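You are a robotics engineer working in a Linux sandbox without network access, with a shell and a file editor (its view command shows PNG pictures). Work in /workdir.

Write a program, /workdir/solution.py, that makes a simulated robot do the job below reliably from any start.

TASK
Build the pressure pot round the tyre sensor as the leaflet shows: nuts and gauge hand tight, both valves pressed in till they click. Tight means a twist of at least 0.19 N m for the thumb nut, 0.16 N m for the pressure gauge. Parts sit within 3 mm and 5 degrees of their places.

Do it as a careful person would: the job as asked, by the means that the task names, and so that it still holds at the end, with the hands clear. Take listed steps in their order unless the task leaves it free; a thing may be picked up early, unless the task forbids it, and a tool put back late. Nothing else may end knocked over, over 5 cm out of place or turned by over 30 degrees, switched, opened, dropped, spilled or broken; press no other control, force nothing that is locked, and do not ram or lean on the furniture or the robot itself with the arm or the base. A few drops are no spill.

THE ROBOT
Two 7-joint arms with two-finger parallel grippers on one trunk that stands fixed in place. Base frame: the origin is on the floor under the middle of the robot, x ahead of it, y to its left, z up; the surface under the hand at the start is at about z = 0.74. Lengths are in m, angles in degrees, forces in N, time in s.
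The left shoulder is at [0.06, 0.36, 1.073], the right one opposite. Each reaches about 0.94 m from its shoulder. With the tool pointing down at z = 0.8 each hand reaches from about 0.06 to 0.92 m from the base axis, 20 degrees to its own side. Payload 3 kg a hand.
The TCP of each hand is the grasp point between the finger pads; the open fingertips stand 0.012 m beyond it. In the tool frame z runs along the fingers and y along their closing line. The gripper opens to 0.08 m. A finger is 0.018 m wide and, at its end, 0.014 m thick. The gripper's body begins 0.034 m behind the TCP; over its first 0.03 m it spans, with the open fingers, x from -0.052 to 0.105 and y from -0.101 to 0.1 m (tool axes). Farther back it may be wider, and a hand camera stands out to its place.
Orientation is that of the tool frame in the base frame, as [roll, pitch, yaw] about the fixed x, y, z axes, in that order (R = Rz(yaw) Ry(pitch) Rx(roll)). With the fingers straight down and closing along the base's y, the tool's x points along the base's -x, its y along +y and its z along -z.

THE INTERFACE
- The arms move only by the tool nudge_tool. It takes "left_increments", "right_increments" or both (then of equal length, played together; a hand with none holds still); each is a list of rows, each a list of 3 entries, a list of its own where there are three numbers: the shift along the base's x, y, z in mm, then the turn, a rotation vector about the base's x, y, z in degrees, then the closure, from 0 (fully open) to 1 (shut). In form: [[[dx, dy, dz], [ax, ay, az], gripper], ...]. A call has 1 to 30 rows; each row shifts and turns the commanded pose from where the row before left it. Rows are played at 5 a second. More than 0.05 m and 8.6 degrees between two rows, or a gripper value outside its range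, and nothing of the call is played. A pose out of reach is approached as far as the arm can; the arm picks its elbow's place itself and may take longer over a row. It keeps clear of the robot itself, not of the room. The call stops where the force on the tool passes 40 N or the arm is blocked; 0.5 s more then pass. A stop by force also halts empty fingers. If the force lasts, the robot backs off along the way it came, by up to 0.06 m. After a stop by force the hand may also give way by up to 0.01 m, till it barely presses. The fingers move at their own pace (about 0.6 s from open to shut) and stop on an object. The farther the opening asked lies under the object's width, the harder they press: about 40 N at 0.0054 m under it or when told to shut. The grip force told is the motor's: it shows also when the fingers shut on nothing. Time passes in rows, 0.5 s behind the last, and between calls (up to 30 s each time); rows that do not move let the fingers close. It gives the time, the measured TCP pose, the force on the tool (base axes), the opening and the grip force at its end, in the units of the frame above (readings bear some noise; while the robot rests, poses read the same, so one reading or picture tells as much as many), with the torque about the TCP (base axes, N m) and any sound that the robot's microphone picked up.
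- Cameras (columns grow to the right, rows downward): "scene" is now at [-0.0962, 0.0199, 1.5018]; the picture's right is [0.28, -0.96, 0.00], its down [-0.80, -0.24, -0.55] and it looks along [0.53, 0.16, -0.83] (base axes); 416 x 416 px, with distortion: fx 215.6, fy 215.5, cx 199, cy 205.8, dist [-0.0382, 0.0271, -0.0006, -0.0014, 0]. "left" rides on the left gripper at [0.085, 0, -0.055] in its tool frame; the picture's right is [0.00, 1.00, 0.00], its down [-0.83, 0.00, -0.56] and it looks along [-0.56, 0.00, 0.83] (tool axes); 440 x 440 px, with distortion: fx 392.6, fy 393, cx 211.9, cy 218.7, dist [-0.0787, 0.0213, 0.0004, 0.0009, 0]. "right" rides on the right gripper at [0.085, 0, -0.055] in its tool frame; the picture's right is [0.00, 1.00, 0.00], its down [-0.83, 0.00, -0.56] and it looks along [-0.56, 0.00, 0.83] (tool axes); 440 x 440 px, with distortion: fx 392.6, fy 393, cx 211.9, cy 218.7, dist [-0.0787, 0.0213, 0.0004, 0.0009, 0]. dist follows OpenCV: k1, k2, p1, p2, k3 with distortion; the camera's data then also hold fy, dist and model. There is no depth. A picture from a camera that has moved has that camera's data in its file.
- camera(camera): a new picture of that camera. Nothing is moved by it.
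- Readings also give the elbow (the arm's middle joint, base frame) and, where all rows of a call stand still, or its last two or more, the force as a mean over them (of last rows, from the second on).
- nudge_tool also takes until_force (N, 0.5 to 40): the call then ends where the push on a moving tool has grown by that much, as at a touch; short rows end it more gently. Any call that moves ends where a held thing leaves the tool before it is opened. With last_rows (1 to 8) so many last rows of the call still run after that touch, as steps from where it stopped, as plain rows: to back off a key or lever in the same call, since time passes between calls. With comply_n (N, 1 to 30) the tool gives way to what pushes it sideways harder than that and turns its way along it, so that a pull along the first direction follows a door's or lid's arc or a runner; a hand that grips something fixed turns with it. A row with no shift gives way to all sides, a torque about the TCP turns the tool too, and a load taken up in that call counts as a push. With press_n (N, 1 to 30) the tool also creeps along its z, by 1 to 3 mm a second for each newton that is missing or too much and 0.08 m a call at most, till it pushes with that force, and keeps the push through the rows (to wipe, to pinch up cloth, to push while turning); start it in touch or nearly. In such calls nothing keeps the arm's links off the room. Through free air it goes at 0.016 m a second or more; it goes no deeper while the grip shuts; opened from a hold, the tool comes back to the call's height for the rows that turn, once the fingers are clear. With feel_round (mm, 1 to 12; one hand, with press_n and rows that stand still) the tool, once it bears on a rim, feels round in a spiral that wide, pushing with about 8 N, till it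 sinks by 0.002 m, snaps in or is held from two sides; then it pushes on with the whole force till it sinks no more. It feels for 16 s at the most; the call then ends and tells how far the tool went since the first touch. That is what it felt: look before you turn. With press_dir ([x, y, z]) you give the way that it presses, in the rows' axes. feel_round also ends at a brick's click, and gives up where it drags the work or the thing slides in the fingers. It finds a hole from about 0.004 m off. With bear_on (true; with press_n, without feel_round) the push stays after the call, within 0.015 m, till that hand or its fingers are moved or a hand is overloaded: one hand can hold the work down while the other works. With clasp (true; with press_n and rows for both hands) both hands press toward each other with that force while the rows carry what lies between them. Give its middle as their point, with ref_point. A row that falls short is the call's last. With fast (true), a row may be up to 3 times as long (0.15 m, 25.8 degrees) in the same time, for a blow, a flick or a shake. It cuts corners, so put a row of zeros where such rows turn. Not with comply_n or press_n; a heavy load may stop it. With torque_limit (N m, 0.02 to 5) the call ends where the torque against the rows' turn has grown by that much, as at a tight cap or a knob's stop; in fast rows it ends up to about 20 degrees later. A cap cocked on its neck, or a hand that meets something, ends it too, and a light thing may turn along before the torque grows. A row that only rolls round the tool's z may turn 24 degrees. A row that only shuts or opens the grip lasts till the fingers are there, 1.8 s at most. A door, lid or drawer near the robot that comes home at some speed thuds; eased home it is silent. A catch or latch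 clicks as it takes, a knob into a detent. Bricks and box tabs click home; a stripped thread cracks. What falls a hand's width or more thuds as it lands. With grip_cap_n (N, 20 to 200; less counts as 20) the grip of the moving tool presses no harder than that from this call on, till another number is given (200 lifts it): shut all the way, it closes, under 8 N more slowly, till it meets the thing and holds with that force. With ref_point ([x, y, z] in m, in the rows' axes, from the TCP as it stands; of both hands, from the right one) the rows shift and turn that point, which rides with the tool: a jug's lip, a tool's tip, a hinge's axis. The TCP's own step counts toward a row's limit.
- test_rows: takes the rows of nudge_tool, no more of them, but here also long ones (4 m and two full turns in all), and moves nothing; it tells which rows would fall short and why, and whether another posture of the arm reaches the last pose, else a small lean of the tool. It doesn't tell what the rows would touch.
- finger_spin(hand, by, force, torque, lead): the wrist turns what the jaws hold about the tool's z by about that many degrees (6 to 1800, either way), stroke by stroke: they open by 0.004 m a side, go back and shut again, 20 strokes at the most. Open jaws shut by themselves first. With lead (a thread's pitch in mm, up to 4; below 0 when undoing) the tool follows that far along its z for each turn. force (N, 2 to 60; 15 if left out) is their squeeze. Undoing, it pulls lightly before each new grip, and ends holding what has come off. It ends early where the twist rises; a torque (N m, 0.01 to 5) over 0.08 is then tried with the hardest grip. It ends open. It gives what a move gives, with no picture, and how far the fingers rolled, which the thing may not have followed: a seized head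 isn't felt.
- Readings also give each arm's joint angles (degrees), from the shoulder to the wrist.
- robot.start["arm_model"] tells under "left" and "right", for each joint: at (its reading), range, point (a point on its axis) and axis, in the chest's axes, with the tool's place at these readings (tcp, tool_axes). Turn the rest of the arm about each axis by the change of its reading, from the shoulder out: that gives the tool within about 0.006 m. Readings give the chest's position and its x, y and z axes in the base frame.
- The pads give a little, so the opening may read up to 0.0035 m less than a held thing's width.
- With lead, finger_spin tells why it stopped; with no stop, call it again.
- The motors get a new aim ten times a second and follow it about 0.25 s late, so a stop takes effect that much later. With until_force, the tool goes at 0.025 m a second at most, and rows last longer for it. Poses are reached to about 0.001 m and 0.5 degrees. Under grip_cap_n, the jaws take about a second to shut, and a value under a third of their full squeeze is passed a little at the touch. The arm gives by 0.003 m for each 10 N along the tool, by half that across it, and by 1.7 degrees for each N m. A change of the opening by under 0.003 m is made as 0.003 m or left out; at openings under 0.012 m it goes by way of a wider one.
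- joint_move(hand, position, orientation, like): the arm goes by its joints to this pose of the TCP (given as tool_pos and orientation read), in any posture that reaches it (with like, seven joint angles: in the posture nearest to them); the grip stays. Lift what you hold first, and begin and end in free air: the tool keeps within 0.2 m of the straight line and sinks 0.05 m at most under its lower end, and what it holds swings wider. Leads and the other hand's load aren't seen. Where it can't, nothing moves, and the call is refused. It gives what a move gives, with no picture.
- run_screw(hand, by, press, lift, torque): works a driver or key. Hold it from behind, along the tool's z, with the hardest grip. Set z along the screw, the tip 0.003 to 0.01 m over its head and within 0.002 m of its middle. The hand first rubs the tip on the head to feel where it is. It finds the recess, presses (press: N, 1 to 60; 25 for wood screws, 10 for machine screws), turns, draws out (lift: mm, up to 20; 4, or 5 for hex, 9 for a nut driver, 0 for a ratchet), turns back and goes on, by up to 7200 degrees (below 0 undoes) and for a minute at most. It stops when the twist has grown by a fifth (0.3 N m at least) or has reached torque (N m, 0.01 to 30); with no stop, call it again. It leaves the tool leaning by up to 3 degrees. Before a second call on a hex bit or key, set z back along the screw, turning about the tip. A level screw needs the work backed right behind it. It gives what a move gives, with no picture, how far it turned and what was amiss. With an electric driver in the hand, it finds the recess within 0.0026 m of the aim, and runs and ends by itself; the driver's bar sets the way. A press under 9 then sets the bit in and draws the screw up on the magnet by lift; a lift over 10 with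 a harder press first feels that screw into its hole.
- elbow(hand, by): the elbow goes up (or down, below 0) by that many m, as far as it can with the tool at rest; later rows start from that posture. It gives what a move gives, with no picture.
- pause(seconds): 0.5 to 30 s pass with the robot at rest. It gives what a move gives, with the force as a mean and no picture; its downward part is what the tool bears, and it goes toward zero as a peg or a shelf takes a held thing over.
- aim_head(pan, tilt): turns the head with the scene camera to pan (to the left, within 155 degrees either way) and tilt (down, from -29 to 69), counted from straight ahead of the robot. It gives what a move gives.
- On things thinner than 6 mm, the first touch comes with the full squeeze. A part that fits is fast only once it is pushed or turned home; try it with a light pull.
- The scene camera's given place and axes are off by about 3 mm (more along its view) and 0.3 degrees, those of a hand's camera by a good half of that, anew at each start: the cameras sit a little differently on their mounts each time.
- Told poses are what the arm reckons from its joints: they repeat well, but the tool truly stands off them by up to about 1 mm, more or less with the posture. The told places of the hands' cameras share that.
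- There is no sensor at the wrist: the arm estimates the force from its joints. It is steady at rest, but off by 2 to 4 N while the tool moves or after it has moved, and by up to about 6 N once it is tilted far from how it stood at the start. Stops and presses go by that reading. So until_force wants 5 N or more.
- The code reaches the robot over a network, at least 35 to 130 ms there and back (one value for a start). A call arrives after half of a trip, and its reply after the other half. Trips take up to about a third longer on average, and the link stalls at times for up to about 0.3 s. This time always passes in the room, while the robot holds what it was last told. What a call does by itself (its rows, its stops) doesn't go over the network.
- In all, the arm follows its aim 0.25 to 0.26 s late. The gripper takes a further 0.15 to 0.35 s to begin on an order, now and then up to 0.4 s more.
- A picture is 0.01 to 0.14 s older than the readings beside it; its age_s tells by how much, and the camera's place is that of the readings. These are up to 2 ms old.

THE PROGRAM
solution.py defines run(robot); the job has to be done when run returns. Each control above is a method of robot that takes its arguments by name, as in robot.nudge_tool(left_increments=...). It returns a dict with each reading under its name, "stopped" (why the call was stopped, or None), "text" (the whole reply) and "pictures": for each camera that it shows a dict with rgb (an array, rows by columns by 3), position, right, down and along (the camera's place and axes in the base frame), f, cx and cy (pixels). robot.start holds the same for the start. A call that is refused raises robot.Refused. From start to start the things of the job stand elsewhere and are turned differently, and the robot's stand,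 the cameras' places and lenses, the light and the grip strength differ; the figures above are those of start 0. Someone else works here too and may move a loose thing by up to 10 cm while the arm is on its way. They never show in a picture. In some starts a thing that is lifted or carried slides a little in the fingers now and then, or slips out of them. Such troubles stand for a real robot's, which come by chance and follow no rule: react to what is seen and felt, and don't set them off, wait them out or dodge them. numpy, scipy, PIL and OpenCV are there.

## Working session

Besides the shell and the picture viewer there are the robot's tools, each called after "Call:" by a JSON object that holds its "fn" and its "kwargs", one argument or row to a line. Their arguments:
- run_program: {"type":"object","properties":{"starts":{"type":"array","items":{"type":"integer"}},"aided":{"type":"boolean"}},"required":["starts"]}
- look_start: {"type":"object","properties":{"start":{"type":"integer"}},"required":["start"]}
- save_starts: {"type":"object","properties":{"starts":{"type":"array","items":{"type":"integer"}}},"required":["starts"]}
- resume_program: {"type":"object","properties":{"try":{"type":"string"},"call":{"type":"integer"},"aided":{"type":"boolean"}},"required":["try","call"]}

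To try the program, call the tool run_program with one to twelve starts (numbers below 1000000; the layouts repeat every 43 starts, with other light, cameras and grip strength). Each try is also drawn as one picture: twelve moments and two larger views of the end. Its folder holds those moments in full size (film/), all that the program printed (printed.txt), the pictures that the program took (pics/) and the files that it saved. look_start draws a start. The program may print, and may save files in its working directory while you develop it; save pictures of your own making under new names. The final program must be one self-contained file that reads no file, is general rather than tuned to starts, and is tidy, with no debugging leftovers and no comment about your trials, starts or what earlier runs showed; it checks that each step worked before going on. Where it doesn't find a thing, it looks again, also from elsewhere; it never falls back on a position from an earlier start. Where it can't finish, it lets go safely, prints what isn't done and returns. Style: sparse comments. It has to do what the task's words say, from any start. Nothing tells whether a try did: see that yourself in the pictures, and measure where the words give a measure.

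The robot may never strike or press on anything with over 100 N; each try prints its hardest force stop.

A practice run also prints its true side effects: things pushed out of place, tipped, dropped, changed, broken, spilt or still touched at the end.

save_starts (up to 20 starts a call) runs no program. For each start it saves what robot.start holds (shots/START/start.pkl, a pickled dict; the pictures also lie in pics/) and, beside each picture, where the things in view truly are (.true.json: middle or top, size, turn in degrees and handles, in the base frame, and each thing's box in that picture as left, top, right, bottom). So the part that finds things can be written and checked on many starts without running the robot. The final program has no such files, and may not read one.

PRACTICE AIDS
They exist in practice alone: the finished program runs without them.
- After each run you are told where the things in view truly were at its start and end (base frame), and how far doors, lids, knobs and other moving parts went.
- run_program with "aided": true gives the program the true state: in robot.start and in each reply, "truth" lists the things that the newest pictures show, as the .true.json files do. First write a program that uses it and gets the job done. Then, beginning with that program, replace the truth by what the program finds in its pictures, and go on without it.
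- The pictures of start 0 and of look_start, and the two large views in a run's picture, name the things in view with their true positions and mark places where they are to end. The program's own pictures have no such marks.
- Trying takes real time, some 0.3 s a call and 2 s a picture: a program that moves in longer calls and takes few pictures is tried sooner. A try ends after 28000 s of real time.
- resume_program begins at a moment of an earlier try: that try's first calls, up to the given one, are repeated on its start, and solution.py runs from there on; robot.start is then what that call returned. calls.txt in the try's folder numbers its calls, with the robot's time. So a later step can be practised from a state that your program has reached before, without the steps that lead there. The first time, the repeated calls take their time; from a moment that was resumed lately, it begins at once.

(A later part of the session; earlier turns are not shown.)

```bash
cd /workdir; cat src/h_handle.py
```

```text
class Hold:
    """A way to grip a thing: the tool's pose in the thing's frame, and the jaws' width on it and before."""

    def __init__(self, tool, width, play, cost=0.0, squeeze=200, skims=False):
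        self.tool, self.width, self.gape, self.cost = tool, width, width + play, cost
        self.squeeze, self.skims = squeeze, skims

    def fits(self, opening):
        return self.width - 4.5 < opening < self.width + 2


def leaning(point, depth, lean=0.0, roll=0.0):
    """The tool leaning about its closing line, with the point this deep between the pads."""
    return ahead(pose(point, turn(Z, roll) @ turn(Y, lean) @ DOWN), -depth)


def side_holds(height, width, leans, depths, cost=0.0):
    return [Hold(leaning(height * Z, depth, lean), width, play, cost + min(abs(lean), 90) / 45 + depth / 8 + (14 - play) / 6)
            for lean in leans for depth in depths for play in (14, 6)]


def end_holds(length):
    across = np.array([Y, Z, X]).T
    return [Hold(ahead(pose(length / 2 * Z, across @ turn(Z, roll)), -depth), length, 10, depth / 3) for roll in (0, 180) for depth in (8, 10.5)]


def wall_holds(radius, height, width):
    return [Hold(leaning([0, radius, height], TIP, roll=roll), width, 12) for roll in (0, 180)]


VALVE_LEANS = (0, 20, -20, 50, 57, 63, 69, 76, 90, -50)
ODD_LEANS = (-65, -90, 110, -110, 135, -135, 155, -155, 180)
HOLDS = {
    "safety valve": side_holds(30, 19.7, VALVE_LEANS, (4, 7.5)) + side_holds(35, 19.7, (57, 63, 69, 76), (7.5,), 0.3),
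    "filler valve": side_holds(23.5, 17.6, VALVE_LEANS, (4, 7.5)) + side_holds(27, 17.6, (57, 63, 69), (8.5,), 0.5)
    + side_holds(40.5, 7.2, (63, 69, 76), (7.5,), 3),
    "sensor": [Hold(leaning([x, 0, 7], TIP, lean, roll), 66.2, 13, abs(lean) / 20 + abs(x) / 5)
               for x in (0, 4, 6, 7.5) for lean in (0, 12, -12) for roll in (0, 180)],
    "seal": wall_holds(52.35, 1.5, 8.1),
    "tube": wall_holds(51.45, TUBE_HEIGHT - 13, 6.1),
    "lid": [Hold(leaning([0, 0, LID_PLATE + 4], TIP, roll=roll), 32, 16) for roll in range(0, 120, 15)],
    "washer": [Hold(leaning([0, 0, -4.5], TIP), 17.6, 10, squeeze=20), Hold(leaning([0, 0, 0.6], TIP), 17.6, 10, 3, 20, skims=True)],
    "nut": [Hold(leaning([0, 0, 5], TIP), 25.2, play, (14 - play) / 6) for play in (14, 6)],
    "gauge": [Hold(leaning([0, 0, 23], TIP), 50.4, 16)],
}
# Holds that only serve to put a thing down again in a better way.
LOOSE_HOLDS = {
    "safety valve": side_holds(28, 19.7, ODD_LEANS, (4, 7.5)) + side_holds(17, 15.7, (-90, 90), (7.5,))
    + side_holds(0, 6.8, (-90, 90), (8.5,)) + end_holds(37.7),
    "filler valve": side_holds(21, 17.6, ODD_LEANS, (4, 7.5)) + side_holds(13, 17.6, (-90, 90), (7.5,))
    + side_holds(41, 7.2, (-90, 90), (7.5,)) + end_holds(47.7),
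    "nut": side_holds(10, 25.2, [s * a for a in (12, 24, 36, 48, 62, 75, 90, 110, 130, 155, 180) for s in (1, -1)], (3, 6.5)),
    "gauge": side_holds(30, 50.4, (-90, -65, -50, -25, 25, 50, 65, 90), (2,)),
    "sensor": [Hold(leaning([0, y, 5], TIP, roll=roll), 29.2, 10, 1) for y in (-20, 20) for roll in (90, 270)],
}
SPINS = {kind: [turn(Z, a) for a in range(0, 360, step)]
         for kind, step in (dict.fromkeys(SHAPES, 15) | {"sensor": 360, "lid": 120, "seal": 6, "tube": 6}).items()}


def levelled(thing):
    """A round thing's pose, spun about its axis so that its y lies level."""
    axis = thing.T[:3, 2]
    if len(SPINS[thing.kind]) < 4 or angle(axis, Z) < 3:
        return thing.T
    y = unit(np.cross(Z, axis + 1e-6 * X))
    return pose(thing.T[:3, 3], np.array([np.cross(y, axis), y, axis]).T)


def standing(kind, R, spot):
    """The pose of a thing that touches the surface at this spot in this attitude."""
    low = (np.vstack([apply(piece.at, piece.corners) for piece in SHAPES[kind]]) @ R.T)[:, 2].min()
    return pose(spot - (R @ MIDDLES[kind]) * [1, 1, 0] - low * Z, R)


class Plan:
    """Which hand takes a thing in which hold, turned how far about the thing's axis."""

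    def __init__(self, cost=np.inf, arm=None, hold=None, spin=np.eye(3)):
        self.cost, self.arm, self.hold, self.spin = cost, arm, hold, spin


class Handler(Finder):
    """Picks things up and puts them down."""

    def holder(self, thing):
        return next((arm for arm in self.arms if arm.held is thing), None)

    def rate_spins(self, arm, thing, T, hold, opening, rise=0.0):
        """For each turn of a thing about its axis, the cost of holding it at this pose."""
        poses = np.array([T @ pose(R=R) @ hold.tool for R in SPINS[thing.kind]])
        return self.rate(arm, poses, opening, [thing], rise) + (abs(poses[:, 2, 1]) * 12) ** 2 / 3

    def plan_take(self, arm, thing, T, hold):
        cost = self.rate_spins(arm, thing, T, hold, hold.gape)
        return Plan(cost.min() + hold.cost, arm, hold, SPINS[thing.kind][cost.argmin()])

    def plan_askew(self, thing, holds):
        """Grips a little off the thing's axes, for where the true ones have no room."""
        axis, plans = thing.T[:3, 2], []
        level = swing(axis, axis * [1, 1, 0]) if abs(axis[2]) < 0.35 else np.eye(3)
        for skew, spin in itertools.product((0, 10, -10), (0, 5, 10)):
            T = pose(thing.centre, turn(Z, skew) @ level) @ pose(-thing.centre) @ thing.T @ pose(R=turn(Z, spin))
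            for plan in (self.plan_take(arm, thing, T, hold) for hold in holds for arm in self.arms):
                hold = copy.copy(plan.hold)
                hold.tool = inv(thing.T) @ T @ pose(R=plan.spin) @ hold.tool
                plans.append(Plan(plan.cost + abs(skew) / 10, plan.arm, hold))
        return plans

    def endings(self, thing, goal):
        """The hands and holds with which a thing can be put at a pose, cheapest first."""
        plans = [Plan(self.rate_spins(arm, thing, goal, hold, hold.width + 6, 25).min(), arm, hold)
                 for hold in HOLDS[thing.kind] for arm in self.arms]
        return sorted((plan for plan in plans if np.isfinite(plan.cost)), key=lambda plan: plan.cost + plan.hold.cost)

    def plan(self, thing, T, endings):
        """The cheapest way to take a thing from a pose to one of these endings in one grip."""
        best = Plan()
        for end in endings:
            rest = end.cost + bool(thing.views and thing.views[0].arm is not end.arm) - end.arm.side * T[1, 3] / 400 + 1.5
            if rest + end.hold.cost < best.cost:
                plan = self.plan_take(end.arm, thing, T, end.hold)
                plan.cost += rest
                best = min(best, plan, key=lambda plan: plan.cost)
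        return best

    def free_spots(self, thing):
        """Roomy places on the board, and on the lid once it is on."""
        world = self.world
        grid = apply(world.board, np.mgrid[-125:126:25, -350:351:25, :1].reshape(3, -1).T)
        bodies = [(BOARD[1:], world.board), (LEAFLET, world.leaflet)] + [other.body for other in world.things if other is not thing]
        room = np.minimum(distance(grid + 6 * Z, bodies), distance(grid + 60 * Z, bodies)) - RADII[thing.kind]
        merit = np.minimum(room, 70) - 0.12 * np.linalg.norm(grid[:, :2] - [480, 0], axis=1)
        spots = []
        for k in np.argsort(-merit):
            if room[k] > 12 and len(spots) < 3 and gap(grid[k], thing.centre) > 30 and all(gap(grid[k], spot) > 110 for spot in spots):
                spots.append(grid[k])
        lids = [lid for lid in world.all("lid") if lid.seat is not None and thing.kind == "nut"]
        return spots + [apply(lid.T, 38 * heading(a) + LID_PLATE * Z) for lid in lids for a in (60, 180, 300)]

    def plan_stand(self, valve, takes, T, onward):
        """The cheapest of these grips for standing a valve in its holder, and its pose there."""
        best, final = Plan(), None
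        for take in takes:
            if take.cost + onward < best.cost:
                total = take.cost + onward + self.rate_spins(take.arm, valve, T, take.hold, take.hold.width + 6, 25)
                if total.min() < best.cost:
                    best, final = Plan(total.min(), take.arm, take.hold, take.spin), T @ pose(R=SPINS[valve.kind][total.argmin()])
        return best, final

    def plan_restage(self, thing, takes, endings=None):
        """The cheapest of these grips for laying a thing down where it can be taken for its goal, and its pose at letting go."""
        kind = thing.kind
        lying, drop = "valve" in kind, 6 if kind == "washer" else 0
        tips = (0, 12, -12, 24, -24) if lying or kind == "nut" else (0,)
        options = [(yaw, side, tip) for yaw in range(0, 360, 30) for side in ((90, -90) if lying else (0,)) for tip in tips]
        takes, onward = sorted(takes, key=lambda take: take.cost)[:30], {}
        best, final, stands, from_upright = Plan(), None, [], np.inf
        if lying and endings:
            upright = self.world.board @ HOLDERS[kind].at @ pose((HOLDER_TOP - VALVE_STEM) * Z)
            stands, from_upright = self.endings(thing, upright), self.plan(thing, upright, endings).cost + 1
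            best, final = self.plan_stand(thing, takes, upright, from_upright)
        for number, spot in enumerate(self.free_spots(thing)):
            poses = np.array([standing(kind, turn(Z, yaw) @ turn(Y, side + tip), spot + drop * Z) for yaw, side, tip in options])
            for take in takes:
                if not take.cost + 1 < best.cost:
                    break
                total = take.cost + number / 3 + self.rate(take.arm, poses @ take.hold.tool, take.hold.width + 6, [thing], 25)
                total += np.array([abs(tip) * (0.6 if spot[2] > BOARD_Z + 5 else 0.15) for _, _, tip in options])
                for k in np.argsort(total)[:6]:
                    if not total[k] + 1 < best.cost:
                        break
                    yaw, side, _ = options[k]
                    key = number, (yaw + side) % 360 if lying or kind in ("sensor", "lid") else 0
                    if key not in onward:
                        laid = standing(kind, turn(Z, yaw) @ turn(Y, side), spot)
                        onward[key] = 1 if endings is None else self.plan(thing, laid, endings).cost
                        if onward[key] > from_upright + 4:
                            onward[key] = min(onward[key], from_upright + self.plan(thing, laid, stands).cost)
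                    if total[k] + onward[key] < best.cost:
                        best, final = Plan(total[k] + onward[key], take.arm, take.hold, take.spin), poses[k]
        return best, final

    def fetch(self, thing, goal):
        """Get the thing into a hand so that it can be put at its goal."""
        endings = self.endings(thing, goal)
        if not endings:
            raise Unreachable(f"there is no room for a hand at the place of the {thing.kind}")
        for attempt in range(9):
            arm = self.holder(thing)
            if arm and any(end.arm is arm and end.hold is arm.grasp for end in endings) and arm.mishaps < 2:
                return arm
            if arm:
                self.put_away(arm, endings)
            try:
                self.pick_up(thing, endings, attempt)
            except Gone as gone:
                print(gone)
                self.find_again(thing)
        raise Trouble(f"the {thing.kind} could not be picked up")

    def pick_up(self, thing, endings, impatience):
        """Take a thing for one of these endings, or else lay it down again in a better way."""
        self.measure(thing, self.plan(thing, levelled(thing), endings).arm)
        thing.T = levelled(thing)
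        plan = self.plan(thing, thing.T, endings)
        if plan.cost > 9:
            holds = HOLDS[thing.kind] + LOOSE_HOLDS.get(thing.kind, [])
            takes = [self.plan_take(arm, thing, thing.T, hold) for hold in holds for arm in self.arms]
            detour, final = self.plan_restage(thing, takes, endings)
            if not plan.arm and not detour.arm:
                takes += self.plan_askew(thing, holds)
                detour, final = self.plan_restage(thing, takes, endings)
            if not plan.arm and not detour.arm:
                detour, final = self.plan_restage(thing, takes)
            log("restage", r1(plan.cost), r1(detour.cost), six(thing.T))  #D
            if detour.cost + impatience < plan.cost:
                self.take(thing, detour)
                return self.set_down(detour.arm, final)
        if not plan.arm:
            raise Unreachable(f"there is no way to grip the {thing.kind}")
        self.take(thing, plan)
        log("fetched", plan.arm.name, r1(plan.cost), "open", r1(plan.arm.opening), six(plan.hold.tool))  #D

    def put_away(self, arm, endings=None):
        for aims in (endings, None):
            _, final = self.plan_restage(arm.held, [Plan(0, arm, arm.grasp)], aims)
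            if final is not None:
                return self.set_down(arm, final)
        raise Unreachable(f"there is no place to put the {arm.held.kind} down")

    def set_down(self, arm, T):
        bore = VALVE_STEM if "valve" in arm.held.kind and T[2, 2] > 0.9 else 0
        self.travel(arm, shifted(T @ inv(arm.hold), (20 + bore / 2) * Z))
        self.study_grip(arm, arm.picture())
        goal = T @ inv(arm.hold)
        arm.line(shifted(goal, (6 + bore) * Z))
        if bore:
            arm.trim(shifted(goal, (3 + bore) * Z))
        if arm.guarded(shifted(arm.aim, (goal[2, 3] - 1.5 - arm.aim[2, 3]) * Z), 5, 1.5) and bore and arm.tool[2, 3] > goal[2, 3] + 5:
            arm.feel_in()
        self.release(arm, arm.grasp.gape)

    def take(self, thing, plan):
        arm, hold = plan.arm, plan.hold
        thing.T = thing.T @ pose(R=plan.spin)
        if arm.closure:
            arm.grip(80)
        self.travel(arm, ahead(thing.T @ hold.tool, -STANDOFF))
        self.confirm(thing, arm.picture())
        goal = thing.T @ hold.tool
        arm.grip(hold.gape)
        arm.line(ahead(goal, -STANDOFF + 8))
        if not (arm.guarded(ahead(goal, -4), 9) or arm.guarded(goal, 9, 1.2)):
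            arm.trim(goal, 0.5, 2)
        elif np.linalg.norm(arm.tool[:3, 3] - goal[:3, 3]) < 2.5:
            arm.play([ahead(arm.aim, -1)])
        else:
            self.release(arm, hold.gape)
            raise Gone(f"the fingers met something on the way to the {thing.kind}")
        if hold.skims and arm.guarded(ahead(arm.aim, 5), 5, 1):
            goal = ahead(goal, (inv(goal) @ arm.tool)[2, 3] - 0.6)
        miss = (inv(arm.tool) @ goal)[:3, 3]
        arm.grip(0, grip_cap_n=hold.squeeze)
        if not hold.fits(arm.opening):
            self.release(arm, hold.gape)
            raise Gone(f"the fingers did not close on the {thing.kind}")
        self.world.things.remove(thing)
        arm.held, arm.hold, arm.grasp, arm.mishaps = thing, pose(miss * [1, 0, 1]) @ inv(hold.tool), hold, 0
        arm.line(shifted(arm.aim, 30 * Z), 8)

    def release(self, arm, opening):
        """Let go and draw the hand back along its fingers."""
        thing, arm.held = arm.held, None
        if thing:
            thing.T, thing.views = arm.tool @ arm.hold, []
            self.world.things.append(thing)
        if arm.tool[2, 3] > arm.aim[2, 3] + 0.8:
            arm.play([pose(arm.tool[:3, 3], arm.aim[:3, :3])])
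        arm.grip(opening)
        arm.line(ahead(arm.aim, -14), 7)
        arm.line(ahead(arm.aim, 14 - STANDOFF))
        arm.grip(80, grip_cap_n=200)

    def study_grip(self, arm, view):
        """Measure how the thing really lies between the pads, allowing for a slide."""
        local, kind = view.from_tool(), arm.held.kind
        pinch = pose((0, 0, 6))
        shape = placed(SHAPES[kind], inv(pinch) @ arm.hold)
        spread = [1, 0.3, 1, 6 if kind == "washer" else 0.7, 3, 0.7]

        def settle(start):
            return fit([local], shape, start, spread, (6, 4, 2, 1.2, 0.8), spacing=2.5)

        T, share = settle(pinch)
        if share < 0.6:
            down = -view.tool[2, :3] * [1, 0, 1]
            slides = [pose(R=turn(Y, a)) for a in (-25, -15, -7, 7, 15, 25)] + [pose(d * down) for d in (-4, 4, 8)]
            slid = settle(max((settle(pinch @ slide) for slide in slides), key=lambda found: found[1])[0])
            T, share = slid if slid[1] > share + 0.08 else (T, share)
        arm.hold = T @ inv(pinch) @ arm.hold
        log("grip", r1(share, 2), six(T @ inv(pinch)), r1(arm.opening))  #D
```

```bash
cd /workdir; cat src/i_job.py src/j_run.py
```

```text
# The twists asked for, with a margin for what the wrist can feel, and the turn of each last stroke.
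TIGHT = {"nut": 0.19, "gauge": 0.16}
TWIST_MARGINS = {"nut": 0.085, "gauge": 0.06}
STROKES = {"nut": 24, "gauge": 3}


class Fitter(Handler):
    """Brings parts to their seats on the base."""

    @property
    def base(self):
        return self.world.all("base")[0]

    @property
    def fitted(self):
        return [thing for thing in self.world.things if thing.seat is not None]

    def move_base(self, T):
        self.base.T = T
        for thing in self.fitted:
            thing.T = T @ thing.seat

    def sight_base(self, views):
        """Correct the base's pose from these views; tells whether they bear it out."""
        lids = [thing for thing in self.fitted if thing.kind == "lid"]
        middle = pose(MIDDLES["base"])
        shape = placed(self.base.shape + [piece for lid in lids for piece in placed(lid.shape, lid.seat)], inv(middle))
        T, share = fit(views, shape, self.base.T @ middle, [2, 2, 0.4, 0.05, 0.05, 1], (4, 2, 1.2, 0.8),
                       self.world.bodies([self.base, *lids]), 2.0)
        log("base", r1(share, 2), six(inv(self.base.T) @ T @ inv(middle)))  #D
        borne_out = share > (0.34 if gap(T[:3, 3], self.base.centre) < 2.5 else 0.45)
        if borne_out:
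            self.move_base(T @ inv(middle))
        return borne_out

    def over(self, arm, seat, height):
        return shifted(self.base.T @ seat @ inv(arm.hold), height * Z)

    def height(self, arm, seat):
        """How far the held thing is over its seat."""
        return float((arm.tool @ arm.hold)[2, 3] - (self.base.T @ seat)[2, 3])

    def bring(self, thing, seat, entry, drop=0.0):
        """Fetch a thing and hold it lined up just over the height at which it meets the pot."""
        goal = shifted(self.base.T @ seat, drop * Z)
        arm = self.fetch(thing, goal)
        cost = self.rate_spins(arm, thing, goal, arm.grasp, arm.grasp.width + 6, 25)
        seat = seat @ pose(R=SPINS[thing.kind][cost.argmin()])
        if thing.kind in ("nut", "gauge"):
            seat = seat @ pose(R=turn(Z, 280 - arm.chain.roll_room(arm.easiest(self.over(arm, seat, entry)))[0]))
        if thing.kind == "lid":
            T = self.over(arm, seat, entry + 50)
            aside = shifted(T, -70 * T[:3, 0])
            if np.isfinite(self.strain(arm, aside[None])[0]):
                self.travel(arm, aside)
                self.survey_grip(arm, True)
        self.travel(arm, self.over(arm, seat, entry + 10))
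        self.survey_grip(arm, thing.kind != "lid")
        arm.line(self.over(arm, seat, entry + 3))
        self.survey_grip(arm, thing.kind != "lid")
        arm.trim(self.over(arm, seat, entry + 3))
        return arm, seat

    def survey_grip(self, arm, with_base):
        view = arm.picture()
        self.study_grip(arm, view)
        view.covers = view.covers + [(arm.held.shape, view.tool @ arm.hold)]
        if with_base and not self.sight_base([view]):
            raise Trouble("the base is not where it was")
        snap(f"{self.step:02d}_{int(self.link.state['time_s'])}", view, [self.base.body, *[t.body for t in self.fitted], (arm.held.shape, view.tool @ arm.hold)])  #D

    def lower(self, arm, seat, height, force=7, stride=1.5):
        """Lower the held thing straight down to this height or a touch; gives the height that it got to."""
        arm.guarded(shifted(arm.aim, (height - self.height(arm, seat)) * Z), force, stride)
        log("lower", bool(self.link.state["stopped"]), r1(apply(inv(self.base.T @ seat), (arm.tool @ arm.hold)[:3, 3])), r1(arm.reading("force")))  #D
        return self.height(arm, seat)

    def slide_on(self, arm, seat, entry, height):
        """Get the held thing past its entry and down to this height over its seat."""
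        for attempt in range(3):
            if attempt:
                arm.feel_in()
            if self.lower(arm, seat, height) < (entry + height) / 2:
                return
        raise Trouble(f"the {arm.held.kind} does not go in")

    def let_go(self, arm, seat):
        thing = arm.held
        thing.seat = seat
        self.release(arm, arm.grasp.width + 7)
        thing.T = self.base.T @ seat

    def inspect(self, thing):
        """Look how a fitted thing lies; gives its pose against its seat."""
        views = self.two_views(thing)
        self.sight_base(views)
        due, covers = self.base.T @ thing.seat, self.world.bodies([thing])
        found = [refit(thing.kind, shifted(due, lift * Z), views, [1.5, 1.5, 2, 2, 2, 2], covers, (4, 3, 2, 1.2, 0.8)) for lift in (0, 4, 8)]
        thing.T, share = max(found, key=lambda fitted: fitted[1])
        log("inspect", r1(share, 2), six(inv(due) @ thing.T), versus(thing))  #D
        snap(f"{self.step:02d}_in", views[0], [thing.body, *covers])  #D
        if share < LEAST_EDGES[thing.kind]:
            seat, thing.seat = thing.seat, None
            self.measure(thing)
            thing.seat = seat
        return inv(due) @ thing.T

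    def check_seat(self, thing, seat):
        """Make sure that a thing sits in its place; one that only stands proud is pressed down."""
        off = self.inspect(thing)
        if thing.kind in ("seal", "tube", "lid") and np.linalg.norm(off[:2, 3]) < 4 and 1.8 < off[2, 3] < 16:
            self.tamp(thing)
            off = self.inspect(thing)
        turned = np.linalg.norm(rotvec(off[:3, :3])) if thing.kind == "sensor" else angle(off[:3, 2], Z)
        if thing.kind == "washer" and np.linalg.norm(off[:2, 3]) < 3.5 and off[2, 3] > -4:
            off, turned = np.eye(4), 0
        if np.linalg.norm(off[:2, 3]) > 2.8 or abs(off[2, 3]) > 2.2 or turned > 4:
            thing.seat = None
            raise Trouble(f"the {thing.kind} does not sit in its place")
        thing.seat = thing.seat @ off

    def tamp(self, thing):
        """Press on a round thing where it stands highest."""
        top, radius = (LID_PLATE, 45) if thing.kind == "lid" else (SEAL_HEIGHT if thing.kind == "seal" else TUBE_HEIGHT, 52)
        points = apply(thing.T, [radius * heading(a) + top * Z for a in range(0, 360, 15)])
        level = max(apply(self.base.T @ thing.seat, top * Z)[2] - 1, BOARD_Z + DISC_TOP + 1)
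        arm, T = self.fingertip_pose(points[np.argsort(-points[:, 2])[:7]], 0, self.fitted[2:])
        self.travel(arm, shifted(T, 25 * Z))
        arm.grip(0)
        arm.line(shifted(T, 5 * Z))
        arm.guarded(shifted(T, (level + TIP - T[2, 3]) * Z), 9, 1.5)
        arm.line(shifted(T, 30 * Z), 8)
        arm.grip(80)

    def fingertip_pose(self, points, depth, skip):
        """A hand and its pose for pushing down on one of these points with shut fingers."""
        poses = np.array([leaning(point, TIP, lean, roll) for point in points for lean in (0, 10, -10) for roll in range(0, 360, 15)])
        options = [(self.rate(arm, np.array([shifted(T, -depth * Z) for T in poses]), 0, skip) + 200 * (1 + poses[:, 2, 2])
                    + np.linalg.norm(arm.aim[:2, 3] - points[0][:2]) / 300, arm) for arm in self.arms]
        cost, arm = min(options, key=lambda option: option[0].min())
        if not np.isfinite(cost.min()):
            raise Unreachable("there is no way to press there")
        return arm, poses[cost.argmin()]


class Builder(Fitter):
    """The steps of the leaflet."""

    step = 0

    def put_valve(self, valve, seat):
        arm, seat = self.bring(valve, seat, SOCKET_TOP - seat[2, 3])
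        width = 2.5 if self.lower(arm, seat, 3) > 9.5 else 1.5
        for _ in range(2):
            arm.feel_in(width, 13)
            log("depth", r1(self.height(arm, seat)))  #D
            if self.height(arm, seat) < 8:
                return self.let_go(arm, seat)
            width += 1
        raise Trouble(f"the {valve.kind} does not go into its socket")

    def press_home(self, valve, seat):
        """Push a valve that stands in its socket with shut fingers, bringing it upright on the way."""
        length = 2 * MIDDLES[valve.kind]
        top = apply(valve.T, length)
        arm, T = self.fingertip_pose([top], 2, [valve])
        self.travel(arm, shifted(T, 25 * Z))
        view = arm.picture()
        self.sight_base([view])
        T = shifted(T, apply(valve.T, length) - top)
        pivot = pose(2 * Z)
        stance, share = fit([view], placed(valve.shape, inv(pivot)), shifted(valve.T, 5.5 * Z) @ pivot, [0.3, 0.3, 0.8, 4, 4, 0],
                            (6, 4, 2, 1.2, 0.8), [self.base.body], 2)
        lean = (apply(stance @ inv(pivot), length) - apply(valve.T, length)) * [1, 1, 0]
        log("lean", r1(share, 2), r1(lean), six(inv(valve.T) @ stance @ inv(pivot)))  #D
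        snap(f"{self.step:02d}_lean", view, [self.base.body, (valve.shape, stance @ inv(pivot))])  #D
        if share < 0.35:
            valve.seat = None
            raise Gone(f"the {valve.kind} does not stand in its socket")
        arm.grip(0)
        arm.line(shifted(T, lean + 12 * Z))
        arm.trim(shifted(T, lean + 12 * Z))
        heard, slack = len(self.link.sounds), arm.reading("force")[2]
        arm.guarded(shifted(arm.aim, -14 * Z), 6, 1.5)
        log("touch", r1((arm.tool - T)[:3, 3]), r1(arm.reading("force")))  #D
        arm.play(between(arm.aim, shifted(arm.aim, -3 * Z), 1))
        sways = [1.8 * heading(a) for a in range(0, 720, 120)]
        aside = np.zeros(3)
        for _ in range(20):
            push = arm.reading("force")[2] - slack
            if push > 29:
                if not sways:
                    break
                aside = sways.pop()
            drift = (T[:3, 3] + aside - arm.tool[:3, 3]) * [1, 1, 0]
            reply = arm.play(between(arm.aim, shifted(arm.aim, np.clip(0.8 * drift, -2, 2) - np.clip((32 - push) / 3, 0, 2.5) * Z), 1.2))
            if reply["stopped"] or self.link.sounds[heard:] or arm.tool[2, 3] < T[2, 3] - 4:
                break
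        log("push", _, r1(push), len(sways), r1((arm.tool - T)[:3, 3]), r1(arm.reading("force")))  #D
        proud = arm.tool[2, 3] - T[2, 3]
        arm.line(shifted(T, 30 * Z), 8)
        arm.grip(80)
        if not (abs(proud) < 2 or self.link.sounds[heard:] and abs(proud) < 3.5):
            valve.seat = seat if -3.5 < proud < 9 else None
            raise Trouble(f"the {valve.kind} did not click")

    def put_sensor(self, sensor, seat):
        arm, seat = self.bring(sensor, seat, 7, 0.5)
        self.slide_on(arm, seat, 6, 0.8)
        self.let_go(arm, seat)

    def put_ring(self, ring, seat):
        entry = ROD_TOP - seat[2, 3]
        drop = DISC_TOP - PLATE_TOP - 1 if seat[2, 3] < PLATE_TOP + 1 else 0.3
        arm, seat = self.bring(ring, seat, entry, drop)
        near = max(drop, DISC_TOP - seat[2, 3]) + 4
        self.lower(arm, seat, near, 7, 4)
        self.survey_grip(arm, True)
        arm.trim(self.over(arm, seat, near))
        self.lower(arm, seat, drop - 3)
        self.let_go(arm, seat)

    def put_on_rods(self, thing, seat):
        entry = ROD_TOP - seat[2, 3]
        arm, seat = self.bring(thing, seat, entry, 2 if thing.kind == "lid" else 6)
        self.slide_on(arm, seat, entry, -1 if thing.kind == "lid" else max(2, TIP + 1 - arm.hold[2, 3]))
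        self.let_go(arm, seat)

    def screw_on(self, thing, seat):
        self.run_down(self.start_thread(thing, seat), thing)

    def check_thread(self, thing, seat):
        """Make sure that a nut or the gauge is on its thread and all the way down."""
        for attempt in range(2):
            if attempt:
                self.run_down(self.regrip(thing), thing)
            off = self.inspect(thing)
            if np.linalg.norm(off[:2, 3]) > 3 or angle(off[:3, 2], Z) > 8:
                thing.seat = None
                raise Trouble(f"the {thing.kind} is not on its thread")
            thing.seat = shifted(thing.seat, off[2, 3] * Z)
            thing.T = self.base.T @ thing.seat
            if thing.seat[2, 3] < seat[2, 3] + 2.5:
                return
        raise Trouble(f"the {thing.kind} does not come down on its seat")

    def start_thread(self, thing, seat):
        """Set a nut or the gauge on its thread and give it its first turn."""
        entry = (ROD_TOP if thing.kind == "nut" else LID_LEVEL + LID_TOP) - seat[2, 3]
        arm, seat = self.bring(thing, seat, entry)
        if self.lower(arm, seat, 2) > entry - (4 if thing.kind == "nut" else 0.5):
            arm.feel_in(2.5, 5)
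        for _ in range(4):
            if arm.chain.roll_room(arm.joints)[0] < 80:
                break
            if arm.play([arm.aim @ pose(R=turn(Z, 21 * k)) for k in (1, 2, 3)], press_n=5)["stopped"]:
                break
            log("roll", r1(apply(inv(self.base.T @ seat), (arm.tool @ arm.hold)[:3, 3])), r1(arm.reading("force")), r1(arm.opening))  #D
        for _ in range(2):
            before = self.height(arm, seat)
            if not arm.guarded(shifted(arm.aim, 6 * Z), 6, 1.5):
                raise Trouble(f"the {thing.kind} does not take to its thread")
            after = self.height(arm, seat)
            log("pull", r1(before), r1(after), r1(arm.reading("force")))  #D
            arm.play([arm.aim], press_n=2)
            if after < min(before + 2.5, entry - 2):
                break
        thing.seat, thing.T, arm.held = seat, self.base.T @ seat, None
        self.world.things.append(thing)
        return arm

    def regrip(self, thing):
        """Bring open fingers round a thing that is on its thread."""
        plan = min((self.plan_take(arm, thing, thing.T, HOLDS[thing.kind][0]) for arm in self.arms),
                   key=lambda plan: plan.cost + gap(plan.arm.aim[:3, 3], thing.centre) / 300)
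        if not np.isfinite(plan.cost):
            raise Unreachable(f"there is no way to turn the {thing.kind}")
        arm, tool = plan.arm, pose(R=plan.spin) @ plan.hold.tool
        self.travel(arm, ahead(thing.T @ tool, -STANDOFF / 2))
        self.sight_base([arm.picture()])
        arm.grip(plan.hold.gape)
        if arm.guarded(thing.T @ tool, 9):
            self.release(arm, plan.hold.gape)
            raise Trouble(f"the fingers met something on the way to the {thing.kind}")
        arm.trim(thing.T @ tool, 0.5, 2)
        return arm

    def run_down(self, arm, thing):
        """Turn the thing between the fingers until it meets its seat."""
        for _ in range(4):
            reply = self.link.call("finger_spin", hand=arm.name, by=1800, lead=1.0, force=30, torque=TIGHT[thing.kind] + 0.05)
            arm.aim, arm.closure = arm.tool, 1 - arm.opening / 80
            log("spin", r1(apply(inv(thing.T), arm.tool[:3, 3])), r1(arm.reading("force")), news(reply))  #D
            if reply["stopped"]:
                break
        self.release(arm, min(arm.opening + 4, 80))
        if "torque" not in (reply["stopped"] or ""):
            raise Trouble(f"the {thing.kind} does not run down to a stop: {reply['stopped']}")

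    def tighten(self, thing, seat):
        """Turn on with the hardest grip; the twist on the thing is what the wrist's reading loses as the jaws open."""
        arm, kind, twists = self.regrip(thing), thing.kind, []
        gape = HOLDS[kind][0].gape - 6
        while len(twists) < 8 and max(twists, default=0) < TIGHT[kind] + TWIST_MARGINS[kind]:
            if arm.chain.roll_room(arm.joints)[0] < 50:
                arm.follow([arm.aim @ pose(R=turn(Z, -20 * k)) for k in range(1, 7)])
            arm.grip(0, grip_cap_n=200)
            if not HOLDS[kind][0].fits(arm.opening):
                break
            rolled = [arm.aim @ pose(R=turn(Z, STROKES[kind] * min(k, 6) / 6)) for k in range(1, 9)]
            arm.play(rolled)
            held = arm.reading("torque")[2]
            arm.grip(gape)
            twists.append(held - arm.reading("torque")[2])
            log("wring", r1(twists[-1], 3), r1(held, 3), r1(arm.reading("force")), versus(thing))  #D
        self.release(arm, gape)
        if max(twists, default=0) < TIGHT[kind] + TWIST_MARGINS[kind] / 3:
            self.check_thread(thing, seat)
            raise Trouble(f"the {kind} has not come tight")
        print(f"{kind}: tightened with {max(twists):.2f} N m")

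    def steps(self):
        """Each part in turn with its place on the base, how it is put there and how that is finished and checked."""
        top, screwing = LID_LEVEL + LID_PLATE, (self.check_thread, self.tighten)
        return [*[(kind, place - VALVE_STEM * Z, self.put_valve, self.press_home) for kind, place in SOCKETS.items()],
                ("sensor", (-6, 0, DISC_TOP), self.put_sensor, self.check_seat),
                ("seal", PLATE_TOP * Z, self.put_ring, self.check_seat),
                ("tube", (PLATE_TOP + SEAL_HEIGHT) * Z, self.put_ring, self.check_seat),
                ("seal", (LID_LEVEL - SEAL_HEIGHT) * Z, self.put_ring, self.check_seat),
                ("lid", LID_LEVEL * Z, self.put_on_rods, self.check_seat),
                *[("washer", rod + top * Z, self.put_on_rods, self.check_seat) for rod in RODS],
                *[("nut", rod + (top + WASHER_HEIGHT) * Z, self.screw_on, finish) for finish in screwing for rod in RODS],
                *[("gauge", (LID_LEVEL + LID_TOP - GAUGE_STEM) * Z, self.screw_on, finish) for finish in screwing]]

    def build(self):
        for kind, place, put, finish in self.steps()[self.step:]:
            log("STEP", self.step, kind)  #D
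            keep(self, "step")  #D
            there = [thing for thing in self.fitted if thing.kind == kind and np.linalg.norm(thing.seat[:3, 3] - place) < 20]
            self.see_through(there[0] if there else self.loose(kind), pose(place), put, finish)
            self.step += 1

    def withdraw(self):
        """Put down whatever is held and take the hands away."""
        for arm in self.arms:
            with contextlib.suppress(Trouble):
                arm.aim = arm.tool
                self.lift_clear(arm)
                if arm.held:
                    self.put_away(arm)
        for arm in self.arms:
            with contextlib.suppress(Trouble):
                self.park(arm)

    def see_through(self, thing, seat, put, finish):
        for attempt in range(8):
            try:
                if attempt:
                    self.recover(thing, seat)
                if thing.seat is None:
                    put(thing, seat)
                return finish(thing, seat)
            except Trouble as trouble:
                print(f"{thing.kind}: {trouble}")
                log("TROUBLE", where(trouble))  #D
        raise Trouble(f"the {thing.kind} could not be fitted")

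    def recover(self, thing, seat):
        """Get the hands clear and find out how things stand; what was lost right over its seat is first sought there."""
        lost = False
        for arm in self.arms:
            arm.aim, arm.mishaps, held = arm.tool, arm.mishaps + 1, arm.held
            if held and not arm.grasp.fits(arm.opening):
                self.release(arm, min(arm.opening + 8, 80))
            with contextlib.suppress(Unreachable):
                self.lift_clear(arm)
            lost |= held is not arm.held
        if lost and gap(thing.T[:3, 3], (self.base.T @ seat)[:3, 3]) < 4:
            thing.seat, thing.T = seat, self.base.T @ seat
        elif lost:
            thing.T = resting(thing.kind, np.eye(3), thing.centre, self.world)
            self.find_again(thing)
        self.check_base()

    def lift_clear(self, arm):
        """Raise a hand over the rods; it lets go of a thing that the pot holds on to."""
        start, centre = arm.aim, apply(arm.aim @ arm.hold, MIDDLES[arm.held.kind]) if arm.held else None
        rise = BOARD_Z + ROD_TOP + 30 - min(start[2, 3], (start @ arm.hold)[2, 3] if arm.held else np.inf)
        if rise > 0 and arm.held and gap(centre, self.base.centre) < 110:
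            if arm.guarded(shifted(start, rise * Z), 10):
                arm.play(between(arm.aim, start, 4))
                self.release(arm, arm.grasp.width + 7)
        elif rise > 0:
            arm.line(shifted(start, rise * Z), 8)

    def check_base(self):
        arm = next((arm for arm in self.arms if arm.held), None)
        if not self.sight_base(self.two_views(self.base, arm)):
            self.find_pot(arm)

    def find_pot(self, arm):
        """Go after a base that has been moved, taking it and all that is on it for one thing."""
        base, bare, parts = self.base, self.base.shape, self.fitted
        SHAPES["base"] = base.shape = bare + [piece for part in parts for piece in placed(part.shape, part.seat)]
        self.world.things = [thing for thing in self.world.things if thing not in parts]
        try:
            self.measure(base, arm)
        finally:
            SHAPES["base"] = base.shape = bare
            self.world.things += parts
            self.move_base(base.T)
def run(robot):
    job = Builder(robot)
    begin(job)  #D
    try:
        job.survey()
        job.measure(job.loose("base"))
        job.build()
        epilogue(job)  #D
    except Trouble as trouble:
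        print(f"Stopped: {trouble}.")
    finally:
        job.withdraw()
        left = [kind + (" (tightening)" if finish == job.tighten else "") for kind, _, _, finish in job.steps()[job.step:]]
        print("Not done: " + ", ".join(left) + "." if left else "The pot is built.")
```

```bash
cd /workdir; cat src/f_plan.py src/g_find.py
```

```text
STANDOFF = 45.0


class Thing:
    def __init__(self, kind, T):
        self.kind, self.T, self.shape = kind, T, SHAPES[kind]
        self.views, self.seat, self.upset = [], None, False

    @property
    def body(self):
        return self.shape, self.T

    @property
    def centre(self):
        return apply(self.T, MIDDLES[self.kind])


class World:
    """What is known to stand on the table."""

    def __init__(self):
        self.board, self.leaflet, self.brink, self.things = None, None, None, []

    def bodies(self, skip=()):
        fixed = [(shape, T) for shape, T in ((BOARD, self.board), (LEAFLET, self.leaflet)) if T is not None]
        return fixed + [thing.body for thing in self.things if thing not in skip]

    def all(self, kind):
        return [thing for thing in self.things if thing.kind == kind]

    def showing(self, skip=()):
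        """The bodies whose colours could be taken for a part's."""
        return [(LEAFLET, self.leaflet), (FLOOR, self.brink)] + [thing.body for thing in self.things if thing not in skip]

    def ground(self, P):
        """The height of the broad surface under each point."""
        level = np.where((abs(apply(inv(self.board), P)[..., :2]) < [165, 400]).all(-1), BOARD_Z, TABLE_Z)
        for thing in self.things:
            if thing.kind == "base" or thing.kind == "lid" and thing.seat is not None:
                for piece in thing.shape[:3:2] if thing.kind == "base" else thing.shape[:2]:
                    top = apply(thing.T, piece.corners)[:, 2].max()
                    over = distance(P * [1, 1, 0] + (top - 1) * Z, [([piece], thing.T)]) < 0
                    level = np.where(over, np.maximum(level, top), level)
        return level

    def clearance(self, shape, poses, skip=(), enough=30.0):
        """For each pose, how far the shape keeps from everything."""
        poses = np.asarray(poses)
        own = shell(shape, 14)
        points = own @ poses[:, :3, :3].transpose(0, 2, 1) + poses[:, None, :3, 3]
        out = np.minimum(points[..., 2].min(1) - TABLE_Z, enough)
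        broad = [(BOARD[:1], self.board), (LEAFLET, self.leaflet)]
        out = np.minimum(out, distance(points, [body for body in broad if body[1] is not None]).min(1))
        small = [thing.body for thing in self.things if thing not in skip]
        if self.board is not None:
            small.append((BOARD[1:], self.board))
        if not small:
            return out
        cloud = np.vstack([apply(T, shell(pieces, 5)) for pieces, T in small])
        cloud = cloud[cloud[:, 2] > points[..., 2].min() - enough]
        low, high = own.min(0) - enough, own.max(0) + enough
        for k, T in enumerate(poses):
            if out[k] > 0:
                near = apply(inv(T), cloud[cloud[:, 2] > points[k, :, 2].min() - enough])
                near = near[((near > low) & (near < high)).all(1)]
                out[k] = min(out[k], distance(near, [(shape, np.eye(4))]).min(initial=enough))
        return out


def crowding(room, least, ample):
    return np.where(room < least, np.inf, 4 * np.clip((ample - room) / (ample - least), 0, None) ** 2)


class Mover:
    """Takes the hands from place to place, clear of the world and of each other."""

    def __init__(self, robot):
        self.link = Link(robot)
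        self.arms = [Arm(self.link, name) for name in ("right", "left")]
        self.world = World()

    def other(self, arm):
        return self.arms[arm is self.arms[0]]

    def limb_room(self, arm, q):
        """For each posture, how far the wrist and the forearm keep from everything, the other arm's foot and resting hand included."""
        points, other = arm.chain.forward(q)[2], self.other(arm)
        forearm = points[:, 4, None] + np.linspace(0, 0.6, 4)[:, None] * (points[:, 3] - points[:, 4])[:, None]
        posts = [np.linalg.norm((limb - post)[..., :2], axis=-1).min(1) - radius
                 for limb, post, radius in ((forearm, other.chain.points[0], 175), (forearm, other.rest[:3, 3], 125),
                                            (points[:, 6:], other.rest[:3, 3], 125))]
        return np.minimum.reduce([np.minimum(distance(forearm, self.world.bodies()), forearm[..., 2] - TABLE_Z).min(1), *posts])

    def strain(self, arm, poses):
        q, short = arm.chain.postures(poses)
        cost = np.where(self.limb_room(arm, q) > 85, arm.chain.strain(q, short), np.inf)
        for T in arm.shunned:
            cost += 6 * (np.linalg.norm(poses[:, :3, 3] - T[:3, 3], axis=1) < 40) * (poses[:, :3, 2] @ T[:3, 2] > 0.96)
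        return cost

    def rate(self, arm, poses, opening, skip=(), rise=0.0):
        """The cost of bringing the hand to each pose along its fingers, and of lifting it from there."""
        stands = [poses] + [np.array([ahead(T, -d) for T in poses]) for d in (STANDOFF / 3, STANDOFF)]
        if rise:
            stands.append(np.array([shifted(T, rise * Z) for T in poses]))
        cost = np.where(poses[:, 2, 2] < 0.05, 0.0, np.inf)
        for stand in stands:
            for shape, least, ample in ((fingers(opening), 0.4, 3.0), (PALM, 2.5, 14)):
                live = np.flatnonzero(np.isfinite(cost))
                if len(live):
                    cost[live] = np.maximum(cost[live], crowding(self.world.clearance(shape, stand[live], skip, ample), least, ample))
        live = np.flatnonzero(np.isfinite(cost))
        if len(live):
            cost[live] += np.max([self.strain(arm, stand[live]) for stand in (stands[0], *stands[2:])], 0)
        return cost

    def outline(self, arm):
        return PALM + fingers(arm.opening) + (placed(arm.held.shape, arm.hold) if arm.held else [])

    def routes(self, start, goal):
        twist = yaw_of((swing(start[:3, 2], goal[:3, 2]) @ start[:3, :3]).T @ goal[:3, 0])
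        for height in (0, 860, 900, 950, 1010, 1080):
            if 0 < height < min(start[2, 3], goal[2, 3]) + 10:
                continue
            up, over = (raised(T, height) for T in (start, goal))
            for roll in (twist, twist - np.copysign(360, twist)):
                yield ((between(start, up, 30) if height > start[2, 3] else []) + between(up, over, twist=roll)
                       + (between(over, goal, 25) if height > goal[2, 3] else []))

    def find_route(self, arm, start, q, goal):
        """Poses that lead to the goal clear of everything and leave the arm in an easy posture, or None."""
        shape, skip = self.outline(arm), [arm.held]
        ends = self.world.clearance(shape, [start, goal], skip)
        easy = arm.chain.forward(arm.easiest(goal)[None])[2][0]
        for route in self.routes(start, goal):
            along = np.array([T[:3, 3] for T in route])
            need = np.minimum.reduce([np.full(len(route), 20.0)] + [
                end - 1 + 0.15 * np.linalg.norm(along - T[:3, 3], axis=1) for end, T in zip(ends, (start, goal))])
            path = arm.track(route, q) if (self.world.clearance(shape, route, skip) >= need).all() else None
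            if path is not None:
                room, last = self.limb_room(arm, path), arm.chain.forward(path[-1:])[2][0]
                if room.min() > min(75, room[0] - 5) and np.linalg.norm(last[4] - easy[4]) < 45 and last[3, 2] > easy[3, 2] - 70:
                    return route
        return None

    def travel(self, arm, goal, alone=True):
        """Take a hand to a pose; one that it fails to reach is shunned from then on."""
        if alone:
            self.park(self.other(arm))
        arm.raise_elbow()
        steep = angle(goal[:3, 2], -Z) > 40 and angle(goal[:3, 2], arm.aim[:3, 2]) > 25
        route = None if steep else self.find_route(arm, arm.aim, arm.joints, goal)
        try:
            if route:
                arm.follow(route)
            else:
                self.swing_over(arm, goal)
        except Unreachable:
            arm.shunned.append(goal)
            raise

    def swing_over(self, arm, goal):
        """Reach the goal by way of the joints, high above the table."""
        rises = [between(arm.aim, shifted(raised(arm.aim, height), -back * X), 30, twist)
                 for twist in (0, -80, 80) for height in (1060, 1010) for back in (0, 60, -60, 140)]
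        rise = next((poses for poses in rises if arm.track(poses) is not None and self.lifts_clear(arm, poses)), None)
        if rise is None:
            raise Unreachable(f"the {arm.name} hand cannot be lifted from there")
        arm.follow(rise)
        for height, back in itertools.product((1060, 1010), (60, 0, 120, -60)):
            over = shifted(raised(goal, height), -back * X)
            if np.isfinite(self.strain(arm, over[None])[0]) and self.swings_clear(arm, arm.easiest(over)):
                if self.find_route(arm, over, arm.easiest(over), goal):
                    with contextlib.suppress(Refusal):
                        arm.jump(over)
                        route = self.find_route(arm, arm.aim, arm.joints, goal)
                        if route:
                            return arm.follow(route)
        raise Unreachable(f"the {arm.name} hand finds no way there")

    def lifts_clear(self, arm, poses):
        room = self.world.clearance(self.outline(arm), [arm.aim, *poses], [arm.held])
        return room.min() >= min(room[0] - 1, 15)

    def swings_clear(self, arm, q):
        R, p = arm.chain.forward(np.linspace(arm.joints, q, 16))[:2]
        return self.world.clearance(self.outline(arm), [pose(*stand) for stand in zip(p, R)], [arm.held], 40).min() >= 40

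    def park(self, arm):
        if np.linalg.norm(arm.aim[:3, 3] - arm.rest[:3, 3]) > 20:
            self.travel(arm, arm.rest, alone=False)

    def viewpoints(self, arm, target, reach, unlike=(), skip=()):
        """Tool poses that centre the target in the picture, and their costs."""
        poses = []
        for yaw in range(-180, 180, 30):
            for pitch in (34, 22, 10, -5):
                R = turn(Z, yaw) @ turn(Y, pitch) @ DOWN
                poses.append(pose(target - R @ (MOUNT[:3, 3] + reach * MOUNT[:3, 2]), R))
        poses = np.array(poses)
        cost = self.strain(arm, poses)
        live = np.flatnonzero(np.isfinite(cost))
        if len(live):
            cost[live] += crowding(self.world.clearance(self.outline(arm), poses[live], [arm.held]), 15, 30)
        others = self.world.bodies([*skip, arm.held])
        for k in np.flatnonzero(np.isfinite(cost)):
            sight = poses[k, :3, :3] @ MOUNT[:3, 2]
            cost[k] += angle(sight, -Z) / 20 + np.linalg.norm(rotvec(poses[k, :3, :3] @ arm.aim[:3, :3].T)) / 90
            cost[k] += sum(max(0, 38 - angle(sight, target - view.eye)) / 3 for view in unlike)
            cost[k] += 6 * hidden(target + np.array([[8, 0, 5], [-8, 0, 5], [0, 8, 5], [0, -8, 5]]), target - reach * sight, others, 0).mean()
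        return poses, cost

    def look(self, target, reach, arm=None, unlike=(), skip=()):
        """Take a picture of the place with the hand that is best suited."""
        options = []
        for hand in [arm] if arm else [a for a in self.arms if not a.held]:
            for farther, penalty in ((0, 0), (70, 2.5)):
                poses, cost = self.viewpoints(hand, target, reach + farther, unlike, skip)
                away = np.linalg.norm(hand.aim[:2, 3] - target[:2]) / 250 - hand.side * target[1] / 300
                options.append((cost.min() + penalty + away, hand, poses[cost.argmin()]))
                if cost.min() < 4:
                    break
        cost, hand, goal = min(options, key=lambda option: option[0])
        if not np.isfinite(cost):
            raise Unreachable("there is no way to look at that place")
        self.travel(hand, goal)
        return hand.picture()
# The parts in the order in which they are told apart, and how many there are.
COUNTS = {"base": 1, "seal": 2, "tube": 1, "lid": 1, "gauge": 1, "sensor": 1, "safety valve": 1, "filler valve": 1,
          "washer": 3, "nut": 3}
LEAST_EDGES = dict.fromkeys(COUNTS, 0.42) | {"tube": 0.3}
NEAR_SWEEP = [(-90, -370), (70, -370), (70, -140), (-90, -140), (-90, 90), (70, 90), (70, 310), (-90, 310)]
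FAR_SWEEP = [(-150, 440), (120, 460), (170, 200), (-170, 200), (-170, -30), (170, -30), (170, -260), (-170, -260),
             (-150, -480), (120, -480)]


class Gone(Trouble):
    """A thing is not where it was last seen."""


class Finder(Mover):
    """Keeps the picture of the world true."""

    def survey(self):
        world = self.world
        for arm in self.arms:
            self.park(arm)
        for pan, tilt in ((8, 50), (0, 58), (22, 45), (-10, 45)):
            self.link.call("aim_head", pan=pan, tilt=tilt)
            world.board, world.leaflet, score = find_furniture(View(self.link.call("camera", camera="scene")["pictures"]["scene"]))
            if score > 0.4:
                break
        else:
            raise Trouble("the parts board and the leaflet were not found")
        views = self.sweep(NEAR_SWEEP)
        for arm in self.arms:
            self.calibrate(arm, [view for view in views if view.arm is arm])
        board = refine_board(views, world.board)
        world.leaflet = refine_leaflet(views, board @ inv(world.board) @ world.leaflet)
        world.board, world.brink = board, find_brink(views, board)
        if not self.take_stock(views):
            self.take_stock(views + self.sweep(FAR_SWEEP))

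    def sweep(self, places):
        views = []
        for x, y in places:
            try:
                views.append(self.look(apply(self.world.board, [x, y, 0]), 330, self.arms[y > 0]))
            except Unreachable:
                continue
        return views

    def calibrate(self, arm, views):
        mount, share = max((find_mount(view) for view in views), key=lambda found: found[1], default=(None, 0))
        if share < 0.6:
            raise Trouble(f"the {arm.name} camera does not show its fingers")
        arm.mount, arm.tint = mount, np.median([board_tint(view, self.world.board) for view in views], 0)
        for view in views:
            view.camera = view.tool @ mount

    def take_stock(self, views):
        """Look for the parts that have not been found yet; tells whether none is missing."""
        world = self.world
        for kind, count in COUNTS.items():
            wanted = count - len(world.all(kind))
            if wanted:
                least = 0.62 if kind in ("washer", "gauge") else 0.4
                world.things += [Thing(kind, T) for score, T in search(kind, views, world, count=wanted) if score > least]
        return len(world.things) == sum(COUNTS.values())

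    def loose(self, kind):
        for _ in range(3):
            for thing in self.world.all(kind):
                if thing.seat is None:
                    return thing
            self.take_stock(self.sweep(NEAR_SWEEP + FAR_SWEEP))
        raise Trouble(f"no {kind} was found")

    def two_views(self, thing, arm=None):
        reach = 135 + 0.9 * RADII[thing.kind]
        first = self.look(thing.centre, reach, arm, skip=[thing])
        return [first, self.look(thing.centre, reach, first.arm, [first], [thing])]

    def measure(self, thing, arm=None):
        """Fix a thing's pose from close by, going after it if it has been moved."""
        for attempt in range(4):
            views = self.two_views(thing, arm)
            T, colour, edges = locate(thing, views, self.world, [thing])
            log("measure", thing.kind, r1(colour, 2), r1(edges, 2), six(T))  #D
            least = LEAST_EDGES[thing.kind] - 0.07 * (colour > 0.62)
            if edges > least and (colour > 0.45 or edges > 0.55 and (colour > 0.3 or thing.kind in SHINY)):
                thing.T, thing.views = self.bedded(T) if thing.kind == "washer" else T, views
                log("versus", versus(thing))  #D
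                return
            self.find_again(thing, attempt)
            arm = None
        raise Trouble(f"the {thing.kind} could not be made out")

    def bedded(self, T):
        """A washer's pose, raised to the peg or the surface under it."""
        pegs = [peg[2] for peg in apply(self.world.board, PEGS) if gap(peg, T[:3, 3]) < 5 and T[2, 3] > peg[2] - 4.5]
        return raised(T, pegs[0] - 0.3 if pegs else self.world.ground(T[:3, 3]))

    def find_again(self, thing, effort=0):
        place, thing.upset = np.array([*thing.centre[:2], BOARD_Z]), True
        for step in range(min(effort, 2), 3):
            views = self.sweep((NEAR_SWEEP, NEAR_SWEEP + FAR_SWEEP)[step - 1]) if step else [self.look(place, 350, skip=[thing])]
            for attitudes in (ATTITUDES, UPSETS):
                found = search(thing.kind, views, self.world, [thing], 1, attitudes)
                log("search", step, [(r1(s, 2), six(T)) for s, T in found])  #D
                if found and found[0][0] > (0.5 if step < 2 else 0.4):
                    thing.T, thing.views = found[0][1], []
                    return
            if thing.kind == "washer" and self.comb(thing, place if step else self.world.all("base")[0].centre):
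                return
        raise Trouble(f"the {thing.kind} is nowhere to be seen")

    def comb(self, washer, place):
        target = np.array([*place[:2], BOARD_Z + 45])
        views = [self.look(target, 280)]
        views.append(self.look(target, 280, unlike=views))
        share, T = scour(washer, views, place, self.world)
        log("comb", r1(share, 2), six(T))  #D
        if share > 0.48:
            washer.T, washer.views = T, []
        return share > 0.48

    def confirm(self, thing, view):
        """Check with a newer view that a measured thing has not stirred, and sharpen its pose."""
        free, covers = vacant(view, thing.kind, self.world, [thing]), self.world.bodies([thing])
        score, there = Window(view, thing.kind, thing.centre, free, 6).best(thing.T)
        edges = refit(thing.kind, thing.T, [view], [0.7] * 6, covers, (3, 2, 1.2, 0.8))[1]
        log("confirm", r1(score, 2), r1(gap(there[:3, 3], thing.T[:3, 3])), r1(edges, 2))  #D
        if edges < (0.33 if thing.kind == "washer" else 0.45) and (score < 0.4 or gap(there[:3, 3], thing.T[:3, 3]) > 3.5):
            raise Gone(f"the {thing.kind} has been moved")
        tilt = min(TILTS.get(thing.kind, 0.3), 3)
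        thing.views = thing.views + [view]
        T, _ = refit(thing.kind, thing.T, thing.views, [1, 1, 1, tilt, tilt, 2], covers, (2, 1.2, 0.8))
        thing.T = self.bedded(T) if thing.kind == "washer" else T
```

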